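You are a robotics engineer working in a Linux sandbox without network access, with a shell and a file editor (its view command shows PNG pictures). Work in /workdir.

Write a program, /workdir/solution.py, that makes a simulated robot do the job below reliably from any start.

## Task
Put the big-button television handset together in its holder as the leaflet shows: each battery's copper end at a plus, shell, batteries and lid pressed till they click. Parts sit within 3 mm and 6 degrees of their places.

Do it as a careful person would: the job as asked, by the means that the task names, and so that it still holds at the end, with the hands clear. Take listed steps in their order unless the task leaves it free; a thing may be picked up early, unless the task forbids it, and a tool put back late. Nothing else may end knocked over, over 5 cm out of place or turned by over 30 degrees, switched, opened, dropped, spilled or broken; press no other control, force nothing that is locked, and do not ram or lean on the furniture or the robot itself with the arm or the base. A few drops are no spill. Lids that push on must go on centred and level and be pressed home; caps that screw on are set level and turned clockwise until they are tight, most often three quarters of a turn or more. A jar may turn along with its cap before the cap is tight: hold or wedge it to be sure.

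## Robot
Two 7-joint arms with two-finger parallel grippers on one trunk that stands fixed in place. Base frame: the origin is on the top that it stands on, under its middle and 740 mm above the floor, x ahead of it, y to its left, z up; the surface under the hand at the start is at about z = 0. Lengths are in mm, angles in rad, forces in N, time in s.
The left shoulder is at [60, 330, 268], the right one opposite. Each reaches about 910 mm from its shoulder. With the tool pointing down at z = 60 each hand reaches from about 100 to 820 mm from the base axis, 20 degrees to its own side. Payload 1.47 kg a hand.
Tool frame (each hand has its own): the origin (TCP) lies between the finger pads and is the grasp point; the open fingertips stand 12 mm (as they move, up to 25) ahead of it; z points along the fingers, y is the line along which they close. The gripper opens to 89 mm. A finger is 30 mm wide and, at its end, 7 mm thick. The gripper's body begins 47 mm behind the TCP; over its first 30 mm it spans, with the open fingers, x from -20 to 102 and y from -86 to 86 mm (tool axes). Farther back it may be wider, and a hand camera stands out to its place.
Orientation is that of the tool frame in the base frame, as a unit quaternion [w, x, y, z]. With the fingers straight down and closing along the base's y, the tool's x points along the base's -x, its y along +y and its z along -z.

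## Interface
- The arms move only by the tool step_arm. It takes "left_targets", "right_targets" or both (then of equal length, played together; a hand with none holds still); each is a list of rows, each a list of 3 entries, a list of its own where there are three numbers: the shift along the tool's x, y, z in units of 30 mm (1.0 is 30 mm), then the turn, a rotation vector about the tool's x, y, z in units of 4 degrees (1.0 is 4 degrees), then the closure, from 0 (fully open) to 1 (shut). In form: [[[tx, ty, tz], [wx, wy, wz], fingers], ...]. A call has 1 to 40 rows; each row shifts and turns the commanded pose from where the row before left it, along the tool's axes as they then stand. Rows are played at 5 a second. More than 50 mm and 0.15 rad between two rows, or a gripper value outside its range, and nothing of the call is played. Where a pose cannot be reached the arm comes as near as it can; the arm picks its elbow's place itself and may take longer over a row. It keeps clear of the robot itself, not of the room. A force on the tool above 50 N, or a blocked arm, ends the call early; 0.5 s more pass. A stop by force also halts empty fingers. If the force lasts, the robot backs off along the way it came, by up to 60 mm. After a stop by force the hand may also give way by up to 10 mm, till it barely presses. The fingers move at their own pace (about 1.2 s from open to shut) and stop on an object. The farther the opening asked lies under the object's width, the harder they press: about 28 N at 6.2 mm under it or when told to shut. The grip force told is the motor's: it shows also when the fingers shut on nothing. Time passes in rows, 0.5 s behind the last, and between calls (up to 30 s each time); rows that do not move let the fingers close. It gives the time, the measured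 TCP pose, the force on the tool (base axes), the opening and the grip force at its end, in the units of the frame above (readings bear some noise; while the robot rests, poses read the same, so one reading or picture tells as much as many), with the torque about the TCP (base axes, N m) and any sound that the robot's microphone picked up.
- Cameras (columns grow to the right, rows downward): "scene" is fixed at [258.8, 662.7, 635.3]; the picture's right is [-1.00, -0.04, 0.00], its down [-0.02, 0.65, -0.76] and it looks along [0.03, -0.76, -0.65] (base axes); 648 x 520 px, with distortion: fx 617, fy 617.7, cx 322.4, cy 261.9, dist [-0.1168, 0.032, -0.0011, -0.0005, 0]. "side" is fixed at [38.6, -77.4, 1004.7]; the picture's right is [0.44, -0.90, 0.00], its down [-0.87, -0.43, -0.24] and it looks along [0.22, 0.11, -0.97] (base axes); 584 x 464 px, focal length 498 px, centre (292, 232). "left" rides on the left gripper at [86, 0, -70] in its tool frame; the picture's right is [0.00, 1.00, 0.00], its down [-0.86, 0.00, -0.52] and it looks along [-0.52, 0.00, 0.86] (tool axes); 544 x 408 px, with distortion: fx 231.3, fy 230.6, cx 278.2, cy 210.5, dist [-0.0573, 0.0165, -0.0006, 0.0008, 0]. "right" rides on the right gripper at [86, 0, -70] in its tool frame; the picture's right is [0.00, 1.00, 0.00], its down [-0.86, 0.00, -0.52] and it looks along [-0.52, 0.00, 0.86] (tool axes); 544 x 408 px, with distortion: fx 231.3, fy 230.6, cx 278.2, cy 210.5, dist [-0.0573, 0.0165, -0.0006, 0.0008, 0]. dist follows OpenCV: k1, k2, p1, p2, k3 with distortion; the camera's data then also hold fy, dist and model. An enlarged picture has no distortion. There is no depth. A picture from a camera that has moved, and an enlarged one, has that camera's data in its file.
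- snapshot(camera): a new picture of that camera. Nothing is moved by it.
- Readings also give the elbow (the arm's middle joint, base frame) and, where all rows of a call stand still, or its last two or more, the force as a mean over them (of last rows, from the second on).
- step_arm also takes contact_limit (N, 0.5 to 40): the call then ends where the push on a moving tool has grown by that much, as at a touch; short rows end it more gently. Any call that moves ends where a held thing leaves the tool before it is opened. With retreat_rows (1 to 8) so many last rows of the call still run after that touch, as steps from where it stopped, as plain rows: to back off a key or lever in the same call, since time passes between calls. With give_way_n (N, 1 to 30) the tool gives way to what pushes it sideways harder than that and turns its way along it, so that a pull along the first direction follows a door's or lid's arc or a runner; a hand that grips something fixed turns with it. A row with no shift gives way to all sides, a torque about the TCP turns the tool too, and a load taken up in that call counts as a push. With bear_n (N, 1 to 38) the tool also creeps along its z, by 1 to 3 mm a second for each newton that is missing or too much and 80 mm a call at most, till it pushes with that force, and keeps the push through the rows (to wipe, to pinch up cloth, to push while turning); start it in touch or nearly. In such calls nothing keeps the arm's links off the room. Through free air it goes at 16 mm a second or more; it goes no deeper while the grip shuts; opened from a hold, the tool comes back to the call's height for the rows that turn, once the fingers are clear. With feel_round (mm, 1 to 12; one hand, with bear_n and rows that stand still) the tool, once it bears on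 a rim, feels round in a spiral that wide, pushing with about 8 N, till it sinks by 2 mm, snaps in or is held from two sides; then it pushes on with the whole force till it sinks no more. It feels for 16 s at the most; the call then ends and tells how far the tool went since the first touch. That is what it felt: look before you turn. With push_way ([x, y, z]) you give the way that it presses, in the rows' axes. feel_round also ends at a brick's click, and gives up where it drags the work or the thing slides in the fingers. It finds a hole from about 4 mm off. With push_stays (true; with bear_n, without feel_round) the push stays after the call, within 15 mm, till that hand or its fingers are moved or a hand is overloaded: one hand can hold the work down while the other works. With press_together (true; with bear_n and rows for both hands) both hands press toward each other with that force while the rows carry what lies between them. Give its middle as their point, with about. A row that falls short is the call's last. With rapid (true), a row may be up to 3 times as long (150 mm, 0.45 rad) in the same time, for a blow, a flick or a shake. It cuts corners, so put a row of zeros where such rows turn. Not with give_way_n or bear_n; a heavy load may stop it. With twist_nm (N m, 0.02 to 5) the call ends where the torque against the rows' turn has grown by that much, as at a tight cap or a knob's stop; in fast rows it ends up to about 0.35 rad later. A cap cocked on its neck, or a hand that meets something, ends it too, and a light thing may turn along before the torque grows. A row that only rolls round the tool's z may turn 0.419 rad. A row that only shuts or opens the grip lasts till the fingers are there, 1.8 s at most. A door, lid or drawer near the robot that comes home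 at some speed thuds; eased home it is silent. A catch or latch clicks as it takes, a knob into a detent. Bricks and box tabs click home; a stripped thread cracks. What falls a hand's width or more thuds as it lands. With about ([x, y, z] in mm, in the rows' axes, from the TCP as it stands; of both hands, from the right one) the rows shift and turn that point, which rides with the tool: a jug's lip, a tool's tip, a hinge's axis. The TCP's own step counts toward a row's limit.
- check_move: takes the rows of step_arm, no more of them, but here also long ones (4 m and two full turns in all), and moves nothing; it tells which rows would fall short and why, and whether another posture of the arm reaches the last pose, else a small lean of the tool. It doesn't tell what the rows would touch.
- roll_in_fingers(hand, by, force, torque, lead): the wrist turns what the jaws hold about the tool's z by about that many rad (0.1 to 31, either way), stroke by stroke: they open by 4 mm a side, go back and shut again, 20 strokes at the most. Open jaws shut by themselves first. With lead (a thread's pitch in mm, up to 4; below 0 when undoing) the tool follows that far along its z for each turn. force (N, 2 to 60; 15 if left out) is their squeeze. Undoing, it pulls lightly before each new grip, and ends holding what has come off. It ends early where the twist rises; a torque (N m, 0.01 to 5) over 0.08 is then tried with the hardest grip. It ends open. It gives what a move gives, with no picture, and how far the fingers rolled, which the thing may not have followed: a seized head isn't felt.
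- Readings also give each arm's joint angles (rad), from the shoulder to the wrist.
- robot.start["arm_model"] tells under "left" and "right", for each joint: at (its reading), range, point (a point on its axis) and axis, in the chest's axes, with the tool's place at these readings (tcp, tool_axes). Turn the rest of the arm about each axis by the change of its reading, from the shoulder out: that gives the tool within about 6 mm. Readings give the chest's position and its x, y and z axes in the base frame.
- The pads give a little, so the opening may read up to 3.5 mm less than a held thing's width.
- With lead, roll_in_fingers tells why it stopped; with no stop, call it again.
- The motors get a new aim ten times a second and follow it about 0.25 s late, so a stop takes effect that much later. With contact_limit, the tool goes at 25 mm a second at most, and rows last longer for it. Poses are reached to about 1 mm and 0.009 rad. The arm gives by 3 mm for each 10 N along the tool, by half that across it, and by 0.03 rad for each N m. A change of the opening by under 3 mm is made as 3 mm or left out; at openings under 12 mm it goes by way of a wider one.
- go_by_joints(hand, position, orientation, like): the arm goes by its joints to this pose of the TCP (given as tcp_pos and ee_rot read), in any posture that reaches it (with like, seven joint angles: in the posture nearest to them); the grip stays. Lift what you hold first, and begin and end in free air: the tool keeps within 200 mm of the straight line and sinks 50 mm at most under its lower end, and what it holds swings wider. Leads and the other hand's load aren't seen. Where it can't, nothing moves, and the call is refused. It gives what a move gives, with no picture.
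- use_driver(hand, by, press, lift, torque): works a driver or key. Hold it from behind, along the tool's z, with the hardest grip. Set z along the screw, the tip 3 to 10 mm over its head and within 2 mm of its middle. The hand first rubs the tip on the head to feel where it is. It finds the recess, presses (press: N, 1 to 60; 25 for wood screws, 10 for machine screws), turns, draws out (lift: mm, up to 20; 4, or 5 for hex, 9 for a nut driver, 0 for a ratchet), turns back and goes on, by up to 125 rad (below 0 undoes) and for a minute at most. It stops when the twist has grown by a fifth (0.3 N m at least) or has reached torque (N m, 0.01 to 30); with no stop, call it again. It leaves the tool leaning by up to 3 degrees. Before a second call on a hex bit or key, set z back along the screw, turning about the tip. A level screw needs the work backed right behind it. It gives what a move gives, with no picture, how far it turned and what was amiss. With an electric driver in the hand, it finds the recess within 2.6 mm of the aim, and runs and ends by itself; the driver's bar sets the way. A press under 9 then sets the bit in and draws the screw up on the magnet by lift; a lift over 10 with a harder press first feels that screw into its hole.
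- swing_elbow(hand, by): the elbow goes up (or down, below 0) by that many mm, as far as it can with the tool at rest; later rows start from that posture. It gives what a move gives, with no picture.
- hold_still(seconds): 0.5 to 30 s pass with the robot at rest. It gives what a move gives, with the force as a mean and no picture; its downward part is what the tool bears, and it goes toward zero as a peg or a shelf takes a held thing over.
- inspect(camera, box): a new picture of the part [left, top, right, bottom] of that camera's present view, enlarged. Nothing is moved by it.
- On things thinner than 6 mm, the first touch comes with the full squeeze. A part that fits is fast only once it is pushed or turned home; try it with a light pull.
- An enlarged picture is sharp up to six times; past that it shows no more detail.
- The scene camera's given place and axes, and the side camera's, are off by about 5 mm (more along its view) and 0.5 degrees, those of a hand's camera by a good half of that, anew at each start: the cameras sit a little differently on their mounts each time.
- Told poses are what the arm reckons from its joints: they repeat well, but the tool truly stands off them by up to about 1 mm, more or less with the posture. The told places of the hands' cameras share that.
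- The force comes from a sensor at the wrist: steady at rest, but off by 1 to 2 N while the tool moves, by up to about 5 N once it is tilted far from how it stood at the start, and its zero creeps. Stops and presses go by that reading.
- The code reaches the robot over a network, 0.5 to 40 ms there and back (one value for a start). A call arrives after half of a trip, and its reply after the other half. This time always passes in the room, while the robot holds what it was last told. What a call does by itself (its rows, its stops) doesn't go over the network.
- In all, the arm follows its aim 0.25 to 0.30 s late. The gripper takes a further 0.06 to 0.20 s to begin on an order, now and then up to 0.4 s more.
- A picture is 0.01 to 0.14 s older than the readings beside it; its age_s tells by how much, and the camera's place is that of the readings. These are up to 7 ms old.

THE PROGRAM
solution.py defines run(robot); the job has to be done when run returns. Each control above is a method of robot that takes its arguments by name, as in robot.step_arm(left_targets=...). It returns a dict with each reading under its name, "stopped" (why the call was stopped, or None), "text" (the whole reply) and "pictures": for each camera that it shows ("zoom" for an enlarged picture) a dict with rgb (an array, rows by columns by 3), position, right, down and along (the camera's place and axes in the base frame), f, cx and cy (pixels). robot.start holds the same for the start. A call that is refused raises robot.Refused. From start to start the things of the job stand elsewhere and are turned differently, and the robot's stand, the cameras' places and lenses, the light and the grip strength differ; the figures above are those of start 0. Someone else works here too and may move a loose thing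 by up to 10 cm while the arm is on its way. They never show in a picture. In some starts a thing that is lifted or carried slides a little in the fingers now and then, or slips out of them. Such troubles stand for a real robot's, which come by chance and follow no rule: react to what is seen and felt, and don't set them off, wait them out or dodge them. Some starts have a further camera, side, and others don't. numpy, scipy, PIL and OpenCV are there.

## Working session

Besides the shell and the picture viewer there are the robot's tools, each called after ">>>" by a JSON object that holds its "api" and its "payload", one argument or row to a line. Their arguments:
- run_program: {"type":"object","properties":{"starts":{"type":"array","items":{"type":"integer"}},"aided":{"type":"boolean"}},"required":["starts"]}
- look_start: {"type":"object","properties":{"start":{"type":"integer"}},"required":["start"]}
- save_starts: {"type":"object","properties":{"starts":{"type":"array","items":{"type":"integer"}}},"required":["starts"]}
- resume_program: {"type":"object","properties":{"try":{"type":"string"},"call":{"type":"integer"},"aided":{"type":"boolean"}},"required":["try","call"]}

Start 0 reads:
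time_s: 0.0
left_tcp_pos: [454.7, 205.5, 247.8]
left_ee_rot: [0.0, -0.001, 1.0, 0.0]
left_force: [0.0, 0.0, 0.0]
left_torque: [0.0, 0.0, 0.0]
left_opening: 88.7
left_grip_force: 0.0
left_joint angles: [1.424, -0.391, -0.993, 2.182, -0.349, 1.203, -2.543]
left_elbow: [91.0, 421.2, 550.0]
right_tcp_pos: [371.2, -122.5, 355.4]
right_ee_rot: [0.0, 0.0, 1.0, -0.001]
right_force: [0.0, 0.0, 0.0]
right_torque: [0.0, 0.0, 0.0]
right_opening: 88.7
right_grip_force: 0.1
right_joint angles: [1.044, -0.377, -0.363, 2.023, -0.133, 1.477, -2.426]
right_elbow: [44.9, -392.9, 558.0]
chest position: [-0.1, -0.0, 267.9]
chest axes: [[1.0, 0.0004, 0.0], [-0.0004, 1.0, 0.0], [0.0, 0.0, 1.0]]
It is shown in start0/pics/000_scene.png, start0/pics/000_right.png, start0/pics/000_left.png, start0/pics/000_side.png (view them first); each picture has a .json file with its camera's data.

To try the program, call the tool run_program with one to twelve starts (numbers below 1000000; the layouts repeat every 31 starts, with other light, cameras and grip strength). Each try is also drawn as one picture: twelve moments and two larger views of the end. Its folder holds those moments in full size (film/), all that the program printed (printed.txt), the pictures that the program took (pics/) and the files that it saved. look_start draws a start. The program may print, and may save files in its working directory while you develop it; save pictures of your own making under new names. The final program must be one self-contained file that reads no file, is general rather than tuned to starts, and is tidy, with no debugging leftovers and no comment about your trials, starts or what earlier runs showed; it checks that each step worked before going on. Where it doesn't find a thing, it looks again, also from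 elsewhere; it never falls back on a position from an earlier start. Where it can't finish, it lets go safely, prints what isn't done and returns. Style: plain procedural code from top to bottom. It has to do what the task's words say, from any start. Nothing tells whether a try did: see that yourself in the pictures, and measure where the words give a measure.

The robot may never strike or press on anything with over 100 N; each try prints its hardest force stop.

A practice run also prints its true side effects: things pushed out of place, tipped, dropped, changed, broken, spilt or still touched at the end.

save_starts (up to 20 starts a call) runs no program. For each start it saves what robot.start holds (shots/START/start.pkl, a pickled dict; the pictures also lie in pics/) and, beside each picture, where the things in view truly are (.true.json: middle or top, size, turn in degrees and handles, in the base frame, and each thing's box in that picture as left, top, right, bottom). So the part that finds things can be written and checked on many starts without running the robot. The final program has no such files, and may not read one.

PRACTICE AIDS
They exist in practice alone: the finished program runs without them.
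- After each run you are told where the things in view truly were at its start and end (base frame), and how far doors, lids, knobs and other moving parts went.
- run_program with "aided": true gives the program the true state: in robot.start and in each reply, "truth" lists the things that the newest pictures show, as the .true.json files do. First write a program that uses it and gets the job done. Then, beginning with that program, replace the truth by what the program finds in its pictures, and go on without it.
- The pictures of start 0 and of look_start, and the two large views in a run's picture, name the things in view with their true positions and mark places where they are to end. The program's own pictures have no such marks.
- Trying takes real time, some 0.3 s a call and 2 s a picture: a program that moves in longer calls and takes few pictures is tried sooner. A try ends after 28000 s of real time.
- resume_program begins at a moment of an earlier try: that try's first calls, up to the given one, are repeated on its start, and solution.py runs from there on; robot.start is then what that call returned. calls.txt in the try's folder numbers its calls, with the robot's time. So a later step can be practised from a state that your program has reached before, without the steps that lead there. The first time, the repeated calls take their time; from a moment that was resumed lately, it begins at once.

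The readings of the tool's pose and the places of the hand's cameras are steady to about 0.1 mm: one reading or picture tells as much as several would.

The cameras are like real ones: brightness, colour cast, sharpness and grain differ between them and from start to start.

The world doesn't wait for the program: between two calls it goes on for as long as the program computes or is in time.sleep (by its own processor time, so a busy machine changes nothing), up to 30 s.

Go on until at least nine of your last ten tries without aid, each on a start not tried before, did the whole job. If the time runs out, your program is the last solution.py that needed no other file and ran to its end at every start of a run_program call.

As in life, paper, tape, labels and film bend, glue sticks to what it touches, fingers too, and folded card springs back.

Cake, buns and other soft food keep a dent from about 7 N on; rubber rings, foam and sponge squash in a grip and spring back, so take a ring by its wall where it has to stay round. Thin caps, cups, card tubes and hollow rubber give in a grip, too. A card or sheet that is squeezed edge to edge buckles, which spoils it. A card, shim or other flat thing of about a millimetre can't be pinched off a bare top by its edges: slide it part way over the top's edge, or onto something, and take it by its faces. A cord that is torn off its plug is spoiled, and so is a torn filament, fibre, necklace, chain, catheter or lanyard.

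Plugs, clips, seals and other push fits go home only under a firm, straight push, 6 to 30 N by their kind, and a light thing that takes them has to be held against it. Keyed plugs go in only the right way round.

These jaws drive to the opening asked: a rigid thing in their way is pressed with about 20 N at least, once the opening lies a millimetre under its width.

```bash
cd /workdir; ls -laR . | head -50; cat start0/pics/*.json; nproc; free -g
```

```text
.:
total 16
drwxr-xr-x  4 agent agent 4096 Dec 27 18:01 .
drwxr-xr-x 22 root  root  4096 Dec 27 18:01 ..
drwxr-xr-x  2 agent agent 4096 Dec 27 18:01 pics
drwxr-xr-x  3 agent agent 4096 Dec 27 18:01 start0

./pics:
total 8
drwxr-xr-x 2 agent agent 4096 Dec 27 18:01 .
drwxr-xr-x 4 agent agent 4096 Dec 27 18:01 ..

./start0:
total 12
drwxr-xr-x 3 agent agent 4096 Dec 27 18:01 .
drwxr-xr-x 4 agent agent 4096 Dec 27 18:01 ..
drwxr-xr-x 2 agent agent 4096 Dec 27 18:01 pics

./start0/pics:
total 1424
drwxr-xr-x 2 agent agent   4096 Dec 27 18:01 .
drwxr-xr-x 3 agent agent   4096 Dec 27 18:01 ..
-rw-r--r-- 1 agent agent    273 Jan  1  1970 000_left.json
-rw-r--r-- 1 agent agent 244664 Jan  1  1970 000_left.png
-rw-r--r-- 1 agent agent    274 Jan  1  1970 000_right.json
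-rw-r--r-- 1 agent agent 305975 Jan  1  1970 000_right.png
-rw-r--r-- 1 agent agent    275 Jan  1  1970 000_scene.json
-rw-r--r-- 1 agent agent 432268 Jan  1  1970 000_scene.png
-rw-r--r-- 1 agent agent    194 Jan  1  1970 000_side.json
-rw-r--r-- 1 agent agent 442518 Jan  1  1970 000_side.png
{"position": [368.6, 205.1, 317.9], "right": [-0.0016, 1.0, -0.0016], "down": [0.8556, 0.0022, 0.5178], "along": [0.5178, -0.0005, -0.8556], "f": 231.3, "cx": 278.2, "cy": 210.5, "fy": 230.6, "dist": [-0.0573, 0.0165, -0.0006, 0.0008, 0], "model": "radial", "age_s": 0.038}{"position": [285.2, -122.4, 425.8], "right": [-0.0017, 1.0, -0.0039], "down": [0.8557, 0.0035, 0.5174], "along": [0.5174, -0.0025, -0.8557], "f": 231.3, "cx": 278.2, "cy": 210.5, "fy": 230.6, "dist": [-0.0573, 0.0165, -0.0006, 0.0008, 0], "model": "radial", "age_s": 0.036}{"position": [258.8, 662.7, 635.3], "right": [-0.9993, -0.0374, 0.0], "down": [-0.0244, 0.6511, -0.7586], "along": [0.0284, -0.7581, -0.6516], "f": 617.0, "cx": 322.4, "cy": 261.9, "fy": 617.7, "dist": [-0.1168, 0.032, -0.0011, -0.0005, 0], "model": "radial", "age_s": 0.092}{"position": [38.6, -77.4, 1004.7], "right": [0.4416, -0.8972, 0.0], "down": [-0.8699, -0.4281, -0.2448], "along": [0.2197, 0.1081, -0.9696], "f": 497.5, "cx": 292.0, "cy": 232.0, "age_s": 0.06}2
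               total        used        free      shared  buff/cache   available
Mem:               3           0           3           0           0           3
Swap:              0           0           0
```

View /workdir/start0/pics/000_scene.png

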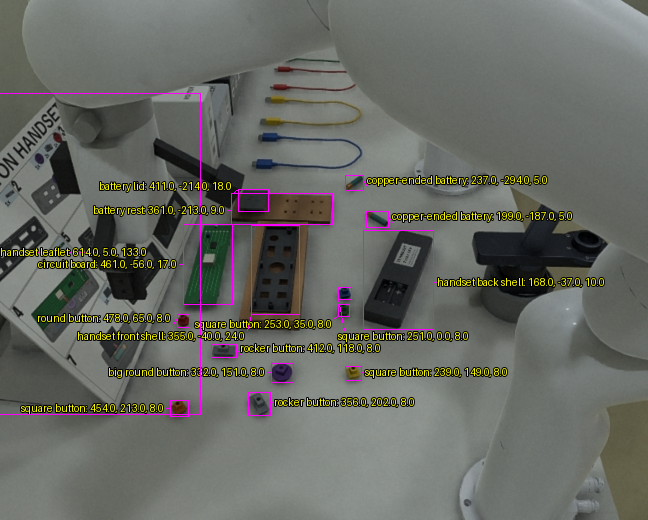

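View /workdir/start0/pics/000_right.png

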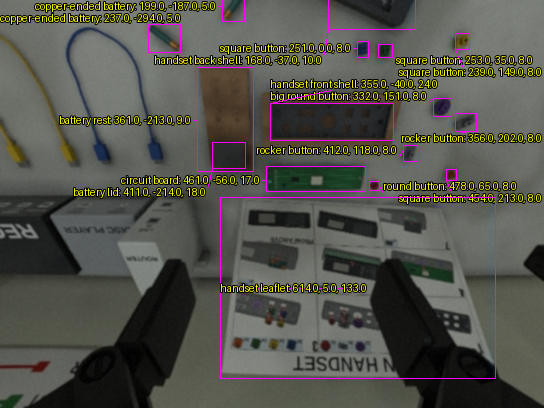

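View /workdir/start0/pics/000_left.png

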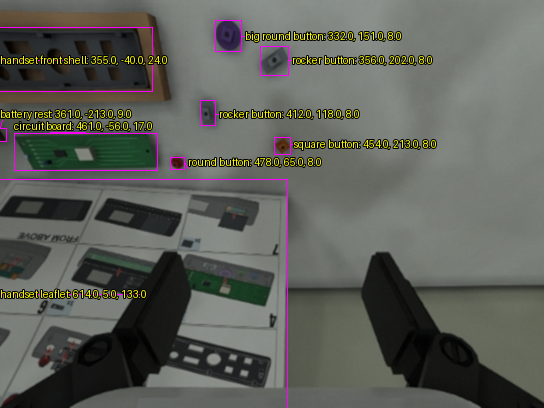

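View /workdir/start0/pics/000_side.png

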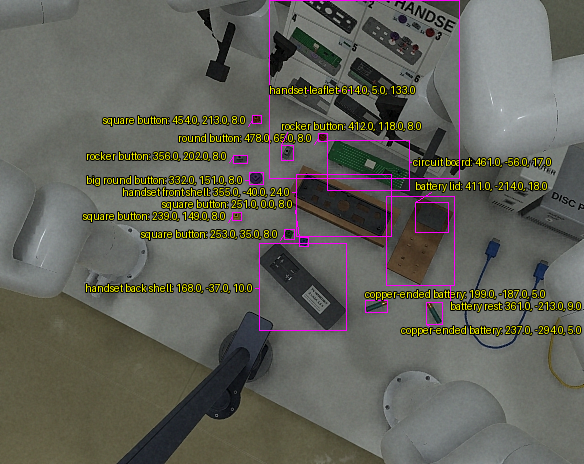

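>>> {"api": "save_starts", "payload": {
  "starts": [0,1,2,3,4,5,6,7,8,9,10,11,12,13,14,15,16,17,18,19]
}}

```text
shots/0: start.pkl, pics/000_scene.true.json, pics/000_right.true.json, pics/000_left.true.json, pics/000_side.true.json
shots/1: start.pkl, pics/000_scene.true.json, pics/000_right.true.json, pics/000_left.true.json, pics/000_side.true.json
shots/2: start.pkl, pics/000_scene.true.json, pics/000_right.true.json, pics/000_left.true.json, pics/000_side.true.json
shots/3: start.pkl, pics/000_scene.true.json, pics/000_right.true.json, pics/000_left.true.json, pics/000_side.true.json
shots/4: start.pkl, pics/000_scene.true.json, pics/000_right.true.json, pics/000_left.true.json, pics/000_side.true.json
shots/5: start.pkl, pics/000_scene.true.json, pics/000_right.true.json, pics/000_left.true.json, pics/000_side.true.json
shots/6: start.pkl, pics/000_scene.true.json, pics/000_right.true.json, pics/000_left.true.json, pics/000_side.true.json
shots/7: start.pkl, pics/000_scene.true.json, pics/000_right.true.json, pics/000_left.true.json, pics/000_side.true.json
shots/8: start.pkl, pics/000_scene.true.json, pics/000_right.true.json, pics/000_left.true.json, pics/000_side.true.json
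shots/9: start.pkl, pics/000_scene.true.json, pics/000_right.true.json, pics/000_left.true.json, pics/000_side.true.json
shots/10: start.pkl, pics/000_scene.true.json, pics/000_right.true.json, pics/000_left.true.json, pics/000_side.true.json
shots/11: start.pkl, pics/000_scene.true.json, pics/000_right.true.json, pics/000_left.true.json, pics/000_side.true.json
shots/12: start.pkl, pics/000_scene.true.json, pics/000_right.true.json, pics/000_left.true.json, pics/000_side.true.json
shots/13: start.pkl, pics/000_scene.true.json, pics/000_right.true.json, pics/000_left.true.json, pics/000_side.true.json
shots/14: start.pkl, pics/000_scene.true.json, pics/000_right.true.json, pics/000_left.true.json, pics/000_side.true.json
shots/15: start.pkl, pics/000_scene.true.json, pics/000_right.true.json, pics/000_left.true.json, pics/000_side.true.json
shots/16: start.pkl, pics/000_scene.true.json, pics/000_right.true.json, pics/000_left.true.json, pics/000_side.true.json
shots/17: start.pkl, pics/000_scene.true.json, pics/000_right.true.json, pics/000_left.true.json, pics/000_side.true.json
shots/18: start.pkl, pics/000_scene.true.json, pics/000_right.true.json, pics/000_left.true.json, pics/000_side.true.json
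shots/19: start.pkl, pics/000_scene.true.json, pics/000_right.true.json, pics/000_left.true.json, pics/000_side.true.json
```

>>> {"api": "save_starts", "payload": {
  "starts": [20,21,22,23,24,25,26,27,28,29,30]
}}

```text
shots/20: start.pkl, pics/000_scene.true.json, pics/000_right.true.json, pics/000_left.true.json, pics/000_side.true.json
shots/21: start.pkl, pics/000_scene.true.json, pics/000_right.true.json, pics/000_left.true.json, pics/000_side.true.json
shots/22: start.pkl, pics/000_scene.true.json, pics/000_right.true.json, pics/000_left.true.json, pics/000_side.true.json
shots/23: start.pkl, pics/000_scene.true.json, pics/000_right.true.json, pics/000_left.true.json, pics/000_side.true.json
shots/24: start.pkl, pics/000_scene.true.json, pics/000_right.true.json, pics/000_left.true.json, pics/000_side.true.json
shots/25: start.pkl, pics/000_scene.true.json, pics/000_right.true.json, pics/000_left.true.json, pics/000_side.true.json
shots/26: start.pkl, pics/000_scene.true.json, pics/000_right.true.json, pics/000_left.true.json, pics/000_side.true.json
shots/27: start.pkl, pics/000_scene.true.json, pics/000_right.true.json, pics/000_left.true.json, pics/000_side.true.json
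shots/28: start.pkl, pics/000_scene.true.json, pics/000_right.true.json, pics/000_left.true.json, pics/000_side.true.json
shots/29: start.pkl, pics/000_scene.true.json, pics/000_right.true.json, pics/000_left.true.json, pics/000_side.true.json
shots/30: start.pkl, pics/000_scene.true.json, pics/000_right.true.json, pics/000_left.true.json, pics/000_side.true.json
```

```bash
cd /workdir; ls shots/0 shots/0/pics; cat shots/0/pics/000_side.true.json; echo; python3 -c "
import pickle
s=pickle.load(open('shots/0/start.pkl','rb'))
for k,v in s.items():
    if k=='pictures':
        for c,p in v.items(): print(c,{a:(b if a!='rgb' else b.shape) for a,b in p.items()})
    else: print(k,':',v)
"; python3 --version; python3 -c "import cv2,scipy,numpy; print(cv2.__version__,scipy.__version__,numpy.__version__)"; pip list 2>/dev/null
```

```text
shots/0:
pics
start.pkl

shots/0/pics:
000_left.json
000_left.png
000_left.true.json
000_right.json
000_right.png
000_right.true.json
000_scene.json
000_scene.png
000_scene.true.json
000_side.json
000_side.png
000_side.true.json
{"time_s": 0.0, "things": [{"name": "round button", "centre": [478.0, 65.0, 8.0], "size": [18.0, 18.0, 15.0], "yaw": 172.0, "tilt": 0, "foot_top_z": [0.0, 15.0], "box": [318, 133, 327, 141]}, {"name": "rocker button", "centre": [356.0, 202.0, 8.0], "size": [30.0, 15.0, 15.0], "yaw": -58.0, "tilt": 0, "foot_top_z": [0.0, 15.0], "box": [233, 155, 247, 163]}, {"name": "rocker button", "centre": [412.0, 118.0, 8.0], "size": [30.0, 15.0, 15.0], "yaw": 179.0, "tilt": 0, "foot_top_z": [0.0, 15.0], "box": [281, 145, 293, 160]}, {"name": "big round button", "centre": [332.0, 151.0, 8.0], "size": [28.0, 28.0, 15.0], "yaw": -110.0, "tilt": 0, "foot_top_z": [0.0, 15.0], "box": [249, 172, 263, 184]}, {"name": "square button", "centre":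 [454.0, 213.0, 8.0], "size": [16.0, 16.0, 15.0], "yaw": 127.0, "tilt": 0, "foot_top_z": [0.0, 15.0], "box": [252, 115, 261, 123]}, {"name": "square button", "centre": [253.0, 35.0, 8.0], "size": [16.0, 16.0, 15.0], "yaw": 92.0, "tilt": 0, "foot_top_z": [0.0, 15.0], "box": [284, 229, 294, 239]}, {"name": "square button", "centre": [239.0, 149.0, 8.0], "size": [16.0, 16.0, 15.0], "yaw": -70.0, "tilt": 0, "foot_top_z": [0.0, 15.0], "box": [232, 212, 241, 220]}, {"name": "square button", "centre": [251.0, 0.0, 8.0], "size": [16.0, 16.0, 15.0], "yaw": -167.0, "tilt": 0, "foot_top_z": [0.0, 15.0], "box": [299, 237, 308, 246]}, {"name": "circuit board", "centre": [461.0, -56.0, 17.0], "size": [184.0, 48.0, 10.0], "yaw": -89.0, "tilt": 0, "foot_top_z": [12.0, 23.0], "box": [327, 140, 409, 190]}, {"name": "handset back shell", "centre": [168.0, -37.0, 10.0], "size": [196.0, 56.0, 20.0], "yaw": -109.0, "tilt": 0, "foot_top_z": [0.0, 20.0], "box": [259, 243, 346, 330]}, {"name": "copper-ended battery", "centre": [199.0, -187.0, 5.0], "size": [44.0, 10.0, 10.0], "yaw": -44.0, "tilt": 0, "foot_top_z": [0.0, 10.0], "box": [365, 300, 387, 312]}, {"name": "copper-ended battery", "centre": [237.0, -294.0, 5.0], "size": [44.0, 10.0, 10.0], "yaw": 53.0, "tilt": 0, "foot_top_z": [0.0, 10.0], "box": [426, 302, 442, 324]}, {"name": "battery lid", "centre": [411.0, -214.0, 18.0], "size": [55.0, 45.0, 8.0], "yaw": -91.0, "tilt": 0, "foot_top_z": [14.0, 22.0], "box": [415, 202, 448, 232]}, {"name": "handset leaflet", "centre": [614.0, 5.0, 133.0], "size": [420.0, 193.0, 265.0], "yaw": -94.0, "tilt": 0, "foot_top_z": [0.0, 265.0], "box": [269, 0, 459, 178]}, {"name": "handset front shell", "centre": [355.0, -40.0, 24.0], "size": [196.0, 56.0, 19.0], "yaw": -90.0, "tilt": 0, "foot_top_z": [14.0,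 33.0], "box": [296, 174, 391, 236]}, {"name": "battery rest", "centre": [361.0, -213.0, 9.0], "size": [76.0, 170.0, 18.0], "yaw": -91.0, "tilt": 0, "foot_top_z": [0.0, 18.0], "box": [386, 196, 454, 285]}]}
stopped : None
text : time_s: 0.0
left_tcp_pos: [454.7, 205.5, 247.8]
left_ee_rot: [0.0, -0.001, 1.0, 0.0]
left_force: [0.0, 0.0, 0.0]
left_torque: [0.0, 0.0, 0.0]
left_opening: 88.7
left_grip_force: 0.0
left_joint angles: [1.424, -0.391, -0.993, 2.182, -0.349, 1.203, -2.543]
left_elbow: [91.0, 421.2, 550.0]
right_tcp_pos: [371.2, -122.5, 355.4]
right_ee_rot: [0.0, 0.0, 1.0, -0.001]
right_force: [0.0, 0.0, 0.0]
right_torque: [0.0, 0.0, 0.0]
right_opening: 88.7
right_grip_force: 0.1
right_joint angles: [1.044, -0.377, -0.363, 2.023, -0.133, 1.477, -2.426]
right_elbow: [44.9, -392.9, 558.0]
chest position: [-0.1, -0.0, 267.9]
chest axes: [[1.0, 0.0004, 0.0], [-0.0004, 1.0, 0.0], [0.0, 0.0, 1.0]]
time_s : 0.0
left_tcp_pos : [454.7, 205.5, 247.8]
left_ee_rot : [0.0, -0.001, 1.0, 0.0]
left_force : [0.0, 0.0, 0.0]
left_torque : [0.0, 0.0, 0.0]
left_opening : 88.7
left_grip_force : 0.0
left_joint angles : [1.424, -0.391, -0.993, 2.182, -0.349, 1.203, -2.543]
left_elbow : [91.0, 421.2, 550.0]
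right_tcp_pos : [371.2, -122.5, 355.4]
right_ee_rot : [0.0, 0.0, 1.0, -0.001]
right_force : [0.0, 0.0, 0.0]
right_torque : [0.0, 0.0, 0.0]
right_opening : 88.7
right_grip_force : 0.1
right_joint angles : [1.044, -0.377, -0.363, 2.023, -0.133, 1.477, -2.426]
right_elbow : [44.9, -392.9, 558.0]
chest position : [-0.1, -0.0, 267.9]
chest axes : [[1.0, 0.0004, 0.0], [-0.0004, 1.0, 0.0], [0.0, 0.0, 1.0]]
scene {'position': array([258.8, 662.7, 635.3]), 'right': array([-0.9993, -0.0374,  0.    ]), 'down': array([-0.0244,  0.6511, -0.7586]), 'along': array([ 0.0284, -0.7581, -0.6516]), 'f': 617.0, 'cx': 322.4, 'cy': 261.9, 'fy': 617.7, 'dist': array([-0.1168,  0.032 , -0.0011, -0.0005,  0.    ]), 'model': 'radial', 'age_s': 0.092, 'rgb': (520, 648, 3)}
right {'position': array([ 285.2, -122.4,  425.8]), 'right': array([-0.0017,  1.    , -0.0039]), 'down': array([0.8557, 0.0035, 0.5174]), 'along': array([ 0.5174, -0.0025, -0.8557]), 'f': 231.3, 'cx': 278.2, 'cy': 210.5, 'fy': 230.6, 'dist': array([-0.0573,  0.0165, -0.0006,  0.0008,  0.    ]), 'model': 'radial', 'age_s': 0.036, 'rgb': (408, 544, 3)}
left {'position': array([368.6, 205.1, 317.9]), 'right': array([-0.0016,  1.    , -0.0016]), 'down': array([0.8556, 0.0022, 0.5178]), 'along': array([ 5.178e-01, -5.000e-04, -8.556e-01]), 'f': 231.3, 'cx': 278.2, 'cy': 210.5, 'fy': 230.6, 'dist': array([-0.0573,  0.0165, -0.0006,  0.0008,  0.    ]), 'model': 'radial', 'age_s': 0.038, 'rgb': (408, 544, 3)}
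side {'position': array([  38.6,  -77.4, 1004.7]), 'right': array([ 0.4416, -0.8972,  0.    ]), 'down': array([-0.8699, -0.4281, -0.2448]), 'along': array([ 0.2197,  0.1081, -0.9696]), 'f': 497.5, 'cx': 292.0, 'cy': 232.0, 'age_s': 0.06, 'rgb': (464, 584, 3)}
arm_model : {'left': {'at': [1.42454, -0.39043, -0.99379, 2.18096, -0.34889, 1.20306, -2.54382], 'range': [[-3.05433, 3.05433], [-2.02458, 2.05949], [-3.05433, 3.05433], [-0.05236, 3.15905], [-3.05433, 3.05433], [-1.65806, 3.10669], [-3.05433, 3.05433]], 'point': [[60.0, 330.0, 0.0], [60.0, 330.0, 0.0], [43.8, 440.3, 271.0], [91.1, 420.6, 281.9], [392.0, 248.0, 226.7], [392.0, 248.0, 226.7], [454.8, 205.3, 129.7]], 'axis': [[0.0, 0.0, -1.0], [0.9893, 0.1457, 0.0], [0.0554, -0.3766, -0.9247], [0.4268, 0.8462, -0.319], [-0.7716, 0.5247, 0.3596], [0.5624, 0.8269, 0.0], [0.0001, -0.0001, 1.0]], 'slides': [False, False, False, False, False, False, False], 'tcp': [454.8, 205.3, -20.1], 'tool_axes': [[-1.0, -0.0006, 0.0001], [-0.0006, 1.0, 0.0001], [-0.0001, 0.0001, -1.0]]}, 'right': {'at': [1.04318, -0.37769, -0.36268, 2.02196, -0.13317, 1.47725, -2.42531], 'range': [[-3.05433, 3.05433], [-2.02458, 2.05949], [-3.05433, 3.05433], [-0.05236, 3.15905], [-3.05433, 3.05433], [-1.65806, 3.10669], [-3.05433, 3.05433]], 'point': [[60.0, -330.0, 0.0], [60.0, -330.0, 0.0], [5.6, -423.3, 272.4], [44.7, -393.3, 290.5], [314.0, -172.2, 334.4], [314.0, -172.2, 334.4], [371.2, -122.5, 237.3]], 'axis': [[0.0, 0.0, 1.0], [-0.864, 0.5034, 0.0], [-0.1856, -0.3186, 0.9295], [-0.6417, 0.7557, 0.1308], [0.7506, 0.6539, -0.0951], [-0.657, 0.7539, -0.0013], [-0.0004, -0.002, -1.0]], 'slides': [False, False, False, False, False, False, False], 'tcp': [371.2, -122.8, 87.5], 'tool_axes': [[-1.0, -0.0005, 0.0004], [-0.0005, 1.0, -0.002], [-0.0004, -0.002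, -1.0]]}}
Python 3.13.15
4.12.0 1.16.1 2.3.5
```

```bash
cd /workdir; cat > t1.py <<'E'
import json,glob,pickle
for s in range(31):
    th={}
    for f in glob.glob(f'shots/{s}/pics/*.true.json'):
        for t in json.load(open(f))['things']:
            th[(t['name'],tuple(t['centre']))]=t
    st=pickle.load(open(f'shots/{s}/start.pkl','rb'))
    print('---',s,list(st['pictures']),st['left_tcp_pos'],st['right_tcp_pos'],st['chest position'], st['pictures']['scene']['position'], st['pictures']['side']['position'] if 'side' in st['pictures'] else None)
    print('   ','; '.join(f"{k[0][:12]} {[int(x) for x in t['centre']]} {int(t['yaw'])} {t['tilt'] or ''}" for k,t in sorted(th.items())))
E
python3 t1.py
```

```text
--- 0 ['scene', 'right', 'left', 'side'] [454.7, 205.5, 247.8] [371.2, -122.5, 355.4] [-0.1, -0.0, 267.9] [258.8 662.7 635.3] [  38.6  -77.4 1004.7]
    battery lid [411, -214, 18] -91 ; battery rest [361, -213, 9] -91 ; big round bu [332, 151, 8] -110 ; circuit boar [461, -56, 17] -89 ; copper-ended [199, -187, 5] -44 ; copper-ended [237, -294, 5] 53 ; handset back [168, -37, 10] -109 ; handset fron [355, -40, 24] -90 ; handset leaf [614, 5, 133] -94 ; rocker butto [356, 202, 8] -58 ; rocker butto [412, 118, 8] 179 ; round button [478, 65, 8] 172 ; square butto [239, 149, 8] -70 ; square butto [251, 0, 8] -167 ; square butto [253, 35, 8] 92 ; square butto [454, 213, 8] 127 
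--- 1 ['scene', 'right', 'left', 'side'] [451.1, 448.6, 335.7] [460.4, -48.4, 255.6] [0.1, -0.0, 268.0] [ 219.7 -653.6  626. ] [ -85.    -9.6 1022.3]
    battery lid [416, -174, 18] -106 ; big round bu [244, 161, 8] -111 ; circuit boar [452, 35, 17] -90 ; copper-ended [266, -57, 5] 157 ; copper-ended [311, -144, 13] -106 5; handset back [127, 144, 10] -77 ; handset fron [355, 60, 24] -90 ; handset leaf [610, 55, 133] -90 ; rocker butto [245, 257, 8] -148 ; rocker butto [300, 311, 8] 121 ; round button [410, 248, 8] -117 ; router [574, -238, 80] -90 ; square butto [359, 202, 8] -145 ; square butto [423, 163, 8] -39 ; square butto [464, 381, 8] 116 ; square butto [472, 194, 8] 67 
--- 2 ['scene', 'right', 'left', 'side'] [348.9, 179.9, 340.6] [372.2, -122.1, 319.0] [-0.0, -0.1, 268.1] [ 505.4 -531.7  780.9] [144.5 721.8 410.8]
    battery lid [427, -228, 18] -100 ; battery rest [378, -219, 9] -100 ; big round bu [249, 50, 8] -96 ; circuit boar [474, -20, 17] -86 ; copper-ended [337, -322, 5] -55 ; copper-ended [363, -216, 13] -100 5; handset back [183, -101, 10] 105 ; handset fron [355, -40, 24] -90 ; ribbed rest [474, -20, 6] -86 ; rocker butto [191, 158, 8] -78 ; rocker butto [410, 200, 8] -99 ; round button [454, 145, 8] 14 ; square butto [171, 61, 8] -119 ; square butto [320, 161, 8] 109 ; square butto [333, 224, 8] 122 ; square butto [487, 105, 8] -105 
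--- 3 ['scene', 'right', 'left', 'side'] [347.9, 180.3, 330.9] [373.6, -115.8, 343.1] [-0.0, -0.0, 268.1] [163.1 684.4 617.7] [ 266.5 -755.4  617.8]
    battery lid [390, -206, 18] -78 ; battery rest [341, -216, 9] -78 ; big round bu [316, 148, 8] -75 ; circuit boar [469, -42, 17] -89 ; copper-ended [281, -273, 12] 105 22; copper-ended [376, -307, 5] 151 ; handset back [152, -64, 10] -110 ; handset fron [355, -40, 24] -90 ; handset leaf [618, 5, 133] -93 ; rocker butto [200, 164, 8] 74 ; rocker butto [272, 175, 8] -100 ; round button [452, 143, 8] -138 ; square butto [221, 81, 8] 86 ; square butto [273, 118, 8] -111 ; square butto [374, 238, 8] -139 ; square butto [443, 186, 8] -13 
--- 4 ['scene', 'right', 'left', 'side'] [334.6, 203.8, 349.3] [381.6, -87.5, 354.3] [-0.0, -0.2, 267.9] [-97.8 413.7 824.6] [533.  499.1 785.4]
    battery lid [464, -227, 18] -89 ; big round bu [324, 117, 8] -79 ; circuit boar [461, -25, 17] -85 ; copper-ended [332, -276, 11] -94 38; copper-ended [440, -292, 5] 174 ; handset back [205, 10, 10] -132 ; handset fron [355, -40, 24] -90 ; handset leaf [628, -3, 133] -89 ; ribbed rest [461, -25, 6] -85 ; rocker butto [109, 140, 8] 158 ; rocker butto [421, 149, 8] 25 ; round button [493, 177, 8] 77 ; square butto [234, 176, 8] -28 ; square butto [274, 179, 8] -23 ; square butto [389, 88, 8] 91 ; square butto [463, 251, 8] -61 
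--- 5 ['scene', 'right', 'left', 'side'] [382.6, 260.1, 306.6] [484.3, -93.0, 257.7] [0.0, 0.0, 268.0] [ -4.5 431.3 871.4] [  304.9 -1044.    773.5]
    battery lid [361, -256, 18] -82 ; big round bu [326, 131, 8] -78 ; circuit boar [458, -19, 17] -91 ; copper-ended [230, -254, 13] -88 ; copper-ended [297, -264, 13] -82 5; handset back [158, 20, 10] 82 ; handset fron [355, -40, 24] -90 ; handset leaf [609, -66, 133] -88 ; rocker butto [301, 256, 8] -100 ; rocker butto [412, 170, 8] -113 ; round button [469, 128, 8] 22 ; router [574, -338, 80] -90 ; square butto [281, 123, 8] 178 ; square butto [368, 245, 8] 16 ; square butto [402, 120, 8] 109 ; square butto [526, 174, 8] 92 
--- 6 ['scene', 'right', 'left', 'side'] [451.6, 285.4, 248.6] [374.0, -116.9, 320.7] [0.0, -0.0, 268.1] [-76.2 416.4 804.7] [ 148.2 -666.7  639.4]
    battery lid [371, -246, 18] -73 ; big round bu [336, 124, 8] 126 ; circuit boar [471, -52, 17] -91 ; copper-ended [243, -230, 5] 18 124; copper-ended [310, -265, 13] -73 5; handset back [205, -33, 10] 73 ; handset fron [355, -40, 24] -90 ; handset leaf [620, -45, 133] -92 ; ribbed rest [471, -52, 6] -91 ; rocker butto [324, 180, 8] 43 ; rocker butto [401, 234, 8] 13 ; round button [471, 88, 8] -99 ; square butto [211, 110, 8] -126 ; square butto [303, 269, 8] -101 ; square butto [413, 175, 8] -33 ; square butto [472, 178, 8] 139 
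--- 7 ['scene', 'right', 'left', 'side'] [415.5, 203.9, 301.2] [364.2, -143.5, 345.0] [0.1, 0.1, 267.9] [-97.8  -0.9 782.8] [539.3 713.9 387.7]
    battery lid [359, -279, 18] -103 ; battery rest [310, -268, 9] -103 ; big round bu [301, 102, 8] -75 ; circuit boar [438, -3, 17] -91 ; copper-ended [273, -112, 5] 12 ; copper-ended [296, -315, 10] 81 14; handset back [150, -63, 10] -62 ; handset fron [355, -40, 24] -90 ; handset leaf [609, -64, 133] -89 ; rocker butto [241, 182, 8] -87 ; rocker butto [465, 161, 8] -121 ; round button [397, 164, 8] 164 ; square butto [230, 98, 8] -93 ; square butto [277, 20, 8] -106 ; square butto [286, 185, 8] -68 ; square butto [346, 282, 8] 91 
--- 8 ['scene', 'right', 'left', 'side'] [384.1, 258.1, 354.0] [462.4, -13.2, 321.0] [0.2, 0.1, 268.1] [559.5 866.  974.7] [-254.7 -377.2  742.7]
    battery lid [428, -157, 18] -83 ; big round bu [242, 142, 8] -58 ; circuit boar [445, 47, 17] -91 ; copper-ended [257, -49, 5] 151 ; copper-ended [363, -165, 13] -83 5; handset back [139, 91, 10] -93 ; handset fron [355, 60, 24] -90 ; handset leaf [607, 95, 133] -91 ; ribbed rest [445, 47, 6] -91 ; rocker butto [221, 202, 8] -123 ; rocker butto [265, 279, 8] -64 ; round button [477, 231, 8] -91 ; square butto [284, 66, 8] -39 ; square butto [318, 229, 8] 37 ; square butto [397, 219, 8] -52 ; square butto [426, 262, 8] -82 
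--- 9 ['scene', 'right', 'left', 'side'] [370.3, 127.2, 345.3] [371.1, -124.7, 312.8] [0.1, -0.0, 268.1] [-193.6  371.4  782.6] [ 481.  -615.   705.2]
    battery lid [360, -216, 18] -97 ; battery rest [310, -210, 9] -97 ; big round bu [452, 65, 8] -114 ; circuit boar [449, -94, 17] -84 ; copper-ended [168, -246, 5] -106 ; copper-ended [294, -228, 13] -90 4; handset back [176, -35, 10] -24 ; handset fron [355, -40, 24] -90 ; ribbed rest [449, -94, 6] -84 ; rocker butto [227, 164, 8] 42 ; rocker butto [277, 129, 8] -32 ; round button [406, 141, 8] -125 ; square butto [252, 74, 8] -79 ; square butto [344, 114, 8] 160 ; square butto [385, 101, 8] -82 ; square butto [440, 210, 8] 95 
--- 10 ['scene', 'right', 'left', 'side'] [424.3, 184.3, 282.7] [433.6, -161.4, 280.6] [-0.0, -0.1, 268.0] [ 67.1 656.6 634.6] [ 479.5 -948.3  826.8]
    battery lid [372, -249, 18] -96 ; big round bu [288, 128, 8] -87 ; circuit boar [449, -56, 17] -95 ; copper-ended [263, -238, 13] -96 5; copper-ended [312, -180, 5] -166 139; handset back [216, -51, 10] -63 ; handset fron [355, -40, 24] -90 ; handset leaf [609, -55, 133] -90 ; ribbed rest [449, -56, 6] -95 ; rocker butto [222, 160, 8] -161 ; rocker butto [434, 254, 8] 134 ; round button [346, 118, 8] -113 ; square butto [287, 86, 8] 41 ; square butto [343, 260, 8] -17 ; square butto [370, 162, 8] 175 ; square butto [443, 201, 8] 90 
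--- 11 ['scene', 'right', 'left', 'side'] [354.5, 297.2, 334.6] [488.4, -47.1, 262.3] [0.0, 0.1, 267.8] [-140.9  458.7  816.8] [527.1 669.6 619.5]
    battery lid [355, -175, 18] -90 ; big round bu [267, 187, 8] -65 ; circuit boar [408, 38, 17] -95 ; copper-ended [174, -127, 5] 167 ; copper-ended [290, -175, 13] -90 5; handset back [160, 40, 10] -68 ; handset leaf [572, -4, 133] -90 ; ribbed rest [408, 38, 6] -95 ; rocker butto [240, 249, 8] 108 ; rocker butto [434, 287, 8] 23 ; round button [368, 218, 8] 91 ; router [524, -288, 80] -90 ; square butto [207, 178, 8] 85 ; square butto [333, 205, 8] -25 ; square butto [351, 146, 8] 57 ; square butto [439, 220, 8] 68 
--- 12 ['scene', 'right', 'left', 'side'] [151.9, 608.7, 283.7] [387.0, 61.1, 306.4] [0.0, 0.1, 267.9] [942.3 603.9 849.5] [246.5 -38.9 849.5]
    battery lid [456, 687, 18] 63 ; big round bu [384, 302, 8] 17 ; circuit boar [315, 540, 17] 48 ; copper-ended [513, 657, 13] 63 5; copper-ended [624, 673, 5] -165 ; handset back [619, 450, 10] -177 ; handset fron [414, 492, 24] 45 ; handset leaf [210, 670, 133] 45 ; ribbed rest [315, 540, 6] 48 ; rocker butto [195, 433, 8] -100 ; rocker butto [412, 204, 8] -167 ; round button [300, 325, 8] 81 ; square butto [211, 367, 8] -85 ; square butto [258, 269, 8] -164 ; square butto [420, 359, 8] 19 ; square butto [501, 387, 8] -108 
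--- 13 ['scene', 'right', 'left', 'side'] [390.4, 32.5, 292.7] [451.9, -418.2, 263.1] [0.1, -0.1, 267.9] [-158.9  302.   884.8] [299.  801.4 973.5]
    battery lid [352, -297, 18] -82 ; big round bu [187, 8, 8] 60 ; circuit boar [410, -90, 17] -90 ; copper-ended [235, -228, 5] 39 154; copper-ended [246, -346, 13] -14 11; disc player [524, -512, 43] -90 ; handset back [97, -148, 10] -27 ; handset leaf [552, -42, 133] -89 ; rocker butto [240, 79, 8] 117 ; rocker butto [385, 157, 8] -17 ; round button [358, -30, 8] 176 ; router [524, -388, 80] -90 ; square butto [186, 91, 8] -156 ; square butto [280, 102, 8] -113 ; square butto [382, 43, 8] -69 ; square butto [390, 80, 8] -127 
--- 14 ['scene', 'right', 'left', 'side'] [366.9, 137.5, 347.5] [450.1, -268.4, 261.4] [0.0, 0.0, 268.0] [266.  650.5 681.4] [-306.8  512.4 1169.9]
    battery lid [332, -259, 18] -83 ; big round bu [282, 107, 8] -55 ; circuit boar [419, -149, 17] -90 ; copper-ended [176, -343, 5] -27 ; copper-ended [201, -258, 13] 61 11; handset back [69, -108, 10] 4 ; handset leaf [570, -110, 133] -94 ; rocker butto [73, -13, 8] 102 ; rocker butto [378, 99, 8] 108 ; round button [339, 78, 8] -100 ; router [524, -388, 80] -90 ; square butto [172, 63, 8] -81 ; square butto [228, -56, 8] 175 ; square butto [402, 40, 8] -172 ; square butto [519, 143, 8] 141 ; video plug [358, -403, 6] -90 90
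--- 15 ['scene', 'right', 'left', 'side'] [455.3, 404.6, 258.4] [389.7, -40.0, 311.0] [0.0, -0.0, 268.0] [ 312.1 -593.1  663.5] [-94.8  24.5 970.1]
    battery lid [426, -114, 18] -89 ; battery rest [376, -115, 9] -89 ; big round bu [353, 216, 8] -88 ; circuit boar [460, 60, 17] -90 ; copper-ended [255, -57, 5] -119 ; copper-ended [362, -188, 5] -88 ; handset back [171, -66, 10] -82 ; handset fron [355, 60, 24] -90 ; handset leaf [601, 142, 133] -89 ; rocker butto [281, 255, 8] 1 ; rocker butto [408, 272, 8] 21 ; round button [453, 210, 8] -82 ; square butto [218, 141, 8] 144 ; square butto [252, 183, 8] 11 ; square butto [395, 216, 8] -154 ; square butto [473, 305, 8] -155 
--- 16 ['scene', 'right', 'left', 'side'] [399.4, 355.0, 278.4] [462.9, -5.9, 278.5] [-0.0, 0.1, 267.9] [ 271.3 -569.7  634.7] [ 85.4 110.2 993.8]
    battery lid [395, -120, 18] -88 ; big round bu [343, 259, 8] -73 ; circuit boar [460, 57, 17] -91 ; copper-ended [288, -35, 5] -99 ; copper-ended [331, -123, 13] -88 5; handset back [214, 70, 10] 99 ; handset fron [355, 60, 24] -90 ; handset leaf [607, 114, 133] -92 ; ribbed rest [460, 57, 6] -91 ; rocker butto [212, 255, 8] 118 ; rocker butto [449, 375, 8] -12 ; round button [458, 206, 8] -96 ; square butto [287, 237, 8] 150 ; square butto [294, 275, 8] -137 ; square butto [348, 203, 8] -72 ; square butto [453, 285, 8] -159 
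--- 17 ['scene', 'right', 'left', 'side'] [454.8, -90.8, 255.8] [408.0, -469.0, 301.6] [0.1, 0.1, 268.0] [ 779.6 -982.3  703.2] [  614.4 -1635.2  1185.3]
    battery lid [729, -466, 18] -32 ; big round bu [431, -232, 8] -40 ; circuit boar [638, -288, 17] -48 ; copper-ended [590, -513, 5] -134 ; copper-ended [695, -521, 13] -32 5; handset back [438, -461, 10] 162 ; handset fron [562, -343, 24] -45 ; handset leaf [712, -135, 133] -47 ; ribbed rest [638, -288, 6] -48 ; rocker butto [353, -247, 8] -101 ; rocker butto [435, -68, 8] -83 ; round button [526, -213, 8] 22 ; square butto [324, -182, 8] -128 ; square butto [426, -302, 8] -175 ; square butto [432, -144, 8] -3 ; square butto [548, -181, 8] -31 
--- 18 ['scene', 'right', 'left', 'side'] [448.3, 115.3, 263.8] [418.3, -359.3, 286.9] [-0.1, -0.0, 268.1] [-188.1  272.5  787.9] [ 196.3 -757.1  787.7]
    battery lid [330, -321, 18] -90 ; battery rest [280, -321, 9] -90 ; big round bu [287, 13, 8] -101 ; circuit boar [452, -142, 17] -97 ; copper-ended [235, -300, 13] 103 ; copper-ended [273, -418, 5] 104 ; handset back [157, -139, 10] 14 ; rocker butto [290, 85, 8] -89 ; rocker butto [378, 91, 8] -83 ; round button [458, 24, 8] 145 ; router [574, -438, 80] -90 ; square butto [155, -41, 8] 2 ; square butto [324, 100, 8] 63 ; square butto [391, 9, 8] -107 ; square butto [435, 76, 8] 51 ; video plug [407, -453, 6] -90 90
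--- 19 ['scene', 'right', 'left', 'side'] [359.4, 155.4, 313.6] [431.0, -168.7, 248.9] [-0.0, -0.0, 268.2] [552.6 456.2 800.2] [  41.6  -40.9 1014. ]
    battery lid [297, -215, 18] -87 ; big round bu [247, 79, 8] 121 ; circuit boar [463, 11, 17] -96 ; copper-ended [232, -218, 13] -87 5; copper-ended [397, -307, 5] -39 ; handset back [175, -55, 10] 29 ; handset fron [355, -40, 24] -90 ; handset leaf [617, -36, 133] -90 ; rocker butto [150, 103, 8] 3 ; rocker butto [389, 262, 8] -43 ; round button [388, 195, 8] -53 ; router [574, -338, 80] -90 ; square butto [270, 159, 8] -160 ; square butto [358, 114, 8] -68 ; square butto [430, 144, 8] 132 ; square butto [483, 163, 8] -81 
--- 20 ['scene', 'right', 'left', 'side'] [400.5, 231.3, 285.5] [367.0, -137.7, 339.7] [-0.0, -0.0, 267.9] [ 559.2 -598.7  689.4] [  -22.3 -1022.3   796.3]
    battery lid [413, -272, 18] -88 ; battery rest [363, -274, 9] -88 ; big round bu [282, 77, 8] -107 ; circuit boar [453, -4, 17] -83 ; copper-ended [284, -177, 5] -137 ; copper-ended [348, -275, 13] -88 5; handset back [136, 49, 10] 64 ; handset fron [355, -40, 24] -90 ; handset leaf [630, -38, 133] -90 ; rocker butto [245, 164, 8] 102 ; rocker butto [498, 138, 8] -121 ; round button [432, 130, 8] 17 ; square butto [279, -87, 8] -62 ; square butto [329, 119, 8] -115 ; square butto [388, 119, 8] -54 ; square butto [419, 216, 8] -130 
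--- 21 ['scene', 'right', 'left', 'side'] [463.5, 4.4, 332.1] [454.7, -388.1, 292.7] [-0.1, 0.0, 267.7] [387.2 482.1 756.3] [  95.4 -937.3  394.6]
    battery lid [405, -325, 18] -90 ; big round bu [214, -81, 8] -115 ; circuit boar [443, -169, 17] -90 ; copper-ended [220, -331, 5] 61 ; copper-ended [334, -288, 13] 156 11; handset back [135, -149, 10] -3 ; handset leaf [604, -52, 133] -90 ; rocker butto [266, 64, 8] 147 ; rocker butto [404, 88, 8] -94 ; round button [454, -21, 8] -100 ; router [574, -438, 80] -90 ; square butto [302, -19, 8] 80 ; square butto [318, 127, 8] 105 ; square butto [393, 44, 8] 27 ; square butto [425, 140, 8] -21 ; video plug [407, -453, 6] -90 90
--- 22 ['scene', 'right', 'left', 'side'] [390.0, -38.4, 310.2] [373.9, -427.2, 351.1] [0.0, -0.0, 268.0] [  527.3 -1094.2   723.6] [  609.4 -1753.   1085.8]
    battery lid [697, -538, 18] -50 ; big round bu [449, -286, 8] 46 ; circuit boar [668, -300, 17] -48 ; copper-ended [613, -609, 13] -50 5; copper-ended [687, -620, 5] 41 169; handset back [459, -531, 10] -36 ; handset fron [598, -378, 24] -45 ; rocker butto [402, -174, 8] 77 ; rocker butto [472, -197, 8] 162 ; round button [573, -196, 8] 111 ; square butto [367, -221, 8] -139 ; square butto [373, -340, 8] -51 ; square butto [525, -154, 8] -2 ; square butto [544, -232, 8] 42 
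--- 23 ['scene', 'right', 'left', 'side'] [509.6, -3.1, 281.0] [418.6, -478.5, 307.0] [-0.1, 0.1, 268.0] [  818.3 -1009.5   762.2] [  26.  342. 1037.]
    battery lid [717, -445, 18] -49 ; battery rest [679, -478, 9] -49 ; big round bu [373, -303, 8] -65 ; circuit boar [651, -276, 17] -47 ; copper-ended [560, -654, 5] 128 ; copper-ended [745, -541, 5] 141 ; handset back [420, -479, 10] -156 ; handset fron [562, -343, 24] -45 ; handset leaf [767, -189, 133] -44 ; rocker butto [305, -398, 8] 174 ; rocker butto [488, -109, 8] -38 ; round button [513, -188, 8] 78 ; square butto [318, -312, 8] -2 ; square butto [355, -161, 8] 94 ; square butto [361, -357, 8] -175 ; square butto [446, -181, 8] -32 
--- 24 ['scene', 'right', 'left', 'side'] [563.1, 326.6, 258.3] [375.2, -111.6, 309.0] [-0.0, 0.2, 268.0] [  72.9 -691.5  708.3] [  446.2 -1344.9  1094.8]
    battery lid [379, -214, 18] -94 ; battery rest [329, -211, 9] -94 ; big round bu [281, 139, 8] -20 ; circuit boar [447, -19, 17] -94 ; copper-ended [194, -286, 5] 34 ; copper-ended [235, -179, 10] 22 28; handset back [192, 10, 10] 101 ; handset fron [355, -40, 24] -90 ; handset leaf [609, -61, 133] -87 ; rocker butto [111, 97, 8] 115 ; rocker butto [448, 201, 8] -112 ; round button [448, 125, 8] -17 ; square butto [277, -37, 8] 21 ; square butto [310, 219, 8] 141 ; square butto [377, 218, 8] -66 ; square butto [398, 137, 8] -89 
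--- 25 ['scene', 'right', 'left', 'side'] [334.7, 203.6, 351.7] [377.3, -104.0, 296.3] [0.0, -0.0, 268.1] [ 503.1 -705.   588.3] [ -3.9  82.4 950. ]
    battery lid [362, -222, 18] -92 ; battery rest [312, -221, 9] -92 ; big round bu [325, 127, 8] -170 ; circuit boar [453, -29, 17] -91 ; copper-ended [145, -236, 5] 80 ; copper-ended [246, -321, 5] 130 ; handset back [181, -35, 10] -100 ; handset fron [355, -40, 24] -90 ; handset leaf [615, -55, 133] -93 ; rocker butto [122, 183, 8] 1 ; rocker butto [374, 172, 8] -13 ; round button [444, 104, 8] -113 ; square butto [254, 158, 8] -115 ; square butto [365, 213, 8] -109 ; square butto [380, 117, 8] 121 ; square butto [432, 142, 8] 76 
--- 26 ['scene', 'right', 'left', 'side'] [344.9, 184.9, 357.0] [453.2, -92.5, 278.6] [-0.2, 0.0, 268.1] [423.9 684.8 634.2] [-112.7   14.   985.4]
    battery lid [389, -162, 18] -82 ; battery rest [340, -168, 9] -82 ; big round bu [204, 100, 8] -124 ; circuit boar [409, 6, 17] -89 ; copper-ended [211, -236, 5] 133 ; copper-ended [340, -163, 13] -80 ; handset back [125, -56, 10] -98 ; handset leaf [569, 6, 133] -88 ; rocker butto [167, 239, 8] -95 ; rocker butto [327, 254, 8] -82 ; round button [402, 153, 8] 38 ; router [524, -288, 80] -90 ; square butto [108, 128, 8] -53 ; square butto [250, 203, 8] -8 ; square butto [326, 198, 8] -122 ; square butto [448, 249, 8] -33 
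--- 27 ['scene', 'right', 'left', 'side'] [359.6, 153.9, 314.7] [373.8, -117.2, 299.3] [-0.1, 0.2, 267.9] [-245.1  398.8  745.5] [471.4 625.2 640.4]
    battery lid [359, -220, 18] -91 ; battery rest [309, -219, 9] -91 ; big round bu [340, 110, 8] -72 ; circuit boar [459, -57, 17] -89 ; copper-ended [247, -154, 5] 37 159; copper-ended [446, -285, 5] 178 ; handset back [173, -47, 10] -149 ; handset fron [355, -40, 24] -90 ; ribbed rest [459, -57, 6] -89 ; rocker butto [144, 117, 8] -87 ; rocker butto [395, 112, 8] 55 ; round button [441, 128, 8] -25 ; square butto [240, 107, 8] 15 ; square butto [241, 177, 8] 25 ; square butto [380, 201, 8] 133 ; square butto [445, 84, 8] 108 
--- 28 ['scene', 'right', 'left', 'side'] [421.9, 191.7, 254.8] [377.0, -106.8, 299.2] [-0.1, -0.1, 268.0] [112.2 623.5 693.5] [  58.8 -685.1  694.8]
    battery lid [365, -218, 18] -93 ; battery rest [315, -216, 9] -93 ; big round bu [280, 98, 8] -116 ; circuit boar [445, -65, 17] -90 ; copper-ended [256, -213, 13] -93 5; copper-ended [414, -292, 5] -140 ; handset back [159, -18, 10] 56 ; handset fron [355, -40, 24] -90 ; handset leaf [613, -44, 133] -93 ; rocker butto [237, 173, 8] 32 ; rocker butto [450, 93, 8] 32 ; round button [410, 189, 8] -91 ; square butto [130, 109, 8] 18 ; square butto [385, 128, 8] -42 ; square butto [424, 224, 8] -91 ; square butto [457, 155, 8] 117 
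--- 29 ['scene', 'right', 'left', 'side'] [369.6, 128.3, 355.9] [366.2, -138.7, 309.7] [-0.0, -0.0, 268.1] [-122.6  358.2  832.5] [533.  534.1 695.4]
    battery lid [438, -202, 18] -88 ; battery rest [388, -204, 9] -88 ; big round bu [189, 12, 8] -100 ; circuit boar [447, -15, 17] -92 ; copper-ended [233, -306, 5] 169 ; copper-ended [340, -240, 13] 169 11; handset back [171, -130, 10] -77 ; handset fron [355, -40, 24] -90 ; ribbed rest [447, -15, 6] -92 ; rocker butto [287, 82, 8] -76 ; rocker butto [477, 178, 8] 1 ; round button [430, 124, 8] -33 ; square butto [220, 64, 8] 163 ; square butto [270, 156, 8] 133 ; square butto [352, 147, 8] 32 ; square butto [407, 192, 8] 162 
--- 30 ['scene', 'right', 'left', 'side'] [366.4, 138.9, 305.3] [358.8, -157.1, 320.1] [-0.1, -0.2, 268.1] [-62.1 375.4 841.8] [-201.7 -141.8 1272.8]
    battery lid [452, -222, 18] -79 ; battery rest [403, -231, 9] -79 ; big round bu [312, 124, 8] -54 ; circuit boar [462, -48, 17] -89 ; copper-ended [138, -138, 5] -155 ; copper-ended [389, -286, 10] 120 20; handset back [211, -97, 10] 89 ; handset fron [355, -40, 24] -90 ; ribbed rest [462, -48, 6] -89 ; rocker butto [255, 152, 8] -155 ; rocker butto [378, 152, 8] -112 ; round button [456, 78, 8] 9 ; square butto [124, -71, 8] 96 ; square butto [248, 201, 8] 2 ; square butto [260, 32, 8] -10 ; square butto [450, 238, 8] 173 
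```

```bash
cd /workdir; mkdir -p v; cat > mont.py <<'E'
import sys,cv2,numpy as np
def mont(files,cols,w,out,labels=None):
    ims=[]
    for i,f in enumerate(files):
        im=cv2.imread(f) if isinstance(f,str) else f
        h=int(im.shape[0]*w/im.shape[1]); im=cv2.resize(im,(w,h),interpolation=cv2.INTER_AREA if w<im.shape[1] else cv2.INTER_CUBIC)
        cv2.putText(im,labels[i] if labels else (f[-28:] if isinstance(f,str) else str(i)),(3,14),0,0.45,(0,255,255),1)
        ims.append(im)
    H=max(i.shape[0] for i in ims)
    ims=[np.pad(i,((0,H-i.shape[0]),(0,0),(0,0))) for i in ims]
    while len(ims)%cols: ims.append(np.zeros_like(ims[0]))
    cv2.imwrite(out,np.vstack([np.hstack(ims[i:i+cols]) for i in range(0,len(ims),cols)]))
if __name__=='__main__':
    mont(sys.argv[4:],int(sys.argv[2]),int(sys.argv[3]),sys.argv[1])
E
python3 mont.py v/a.png 3 600 shots/{1,3,12,13,17,22}/pics/000_scene.png shots/{1,12,14}/pics/000_side.png
```

```text
(no output)
```

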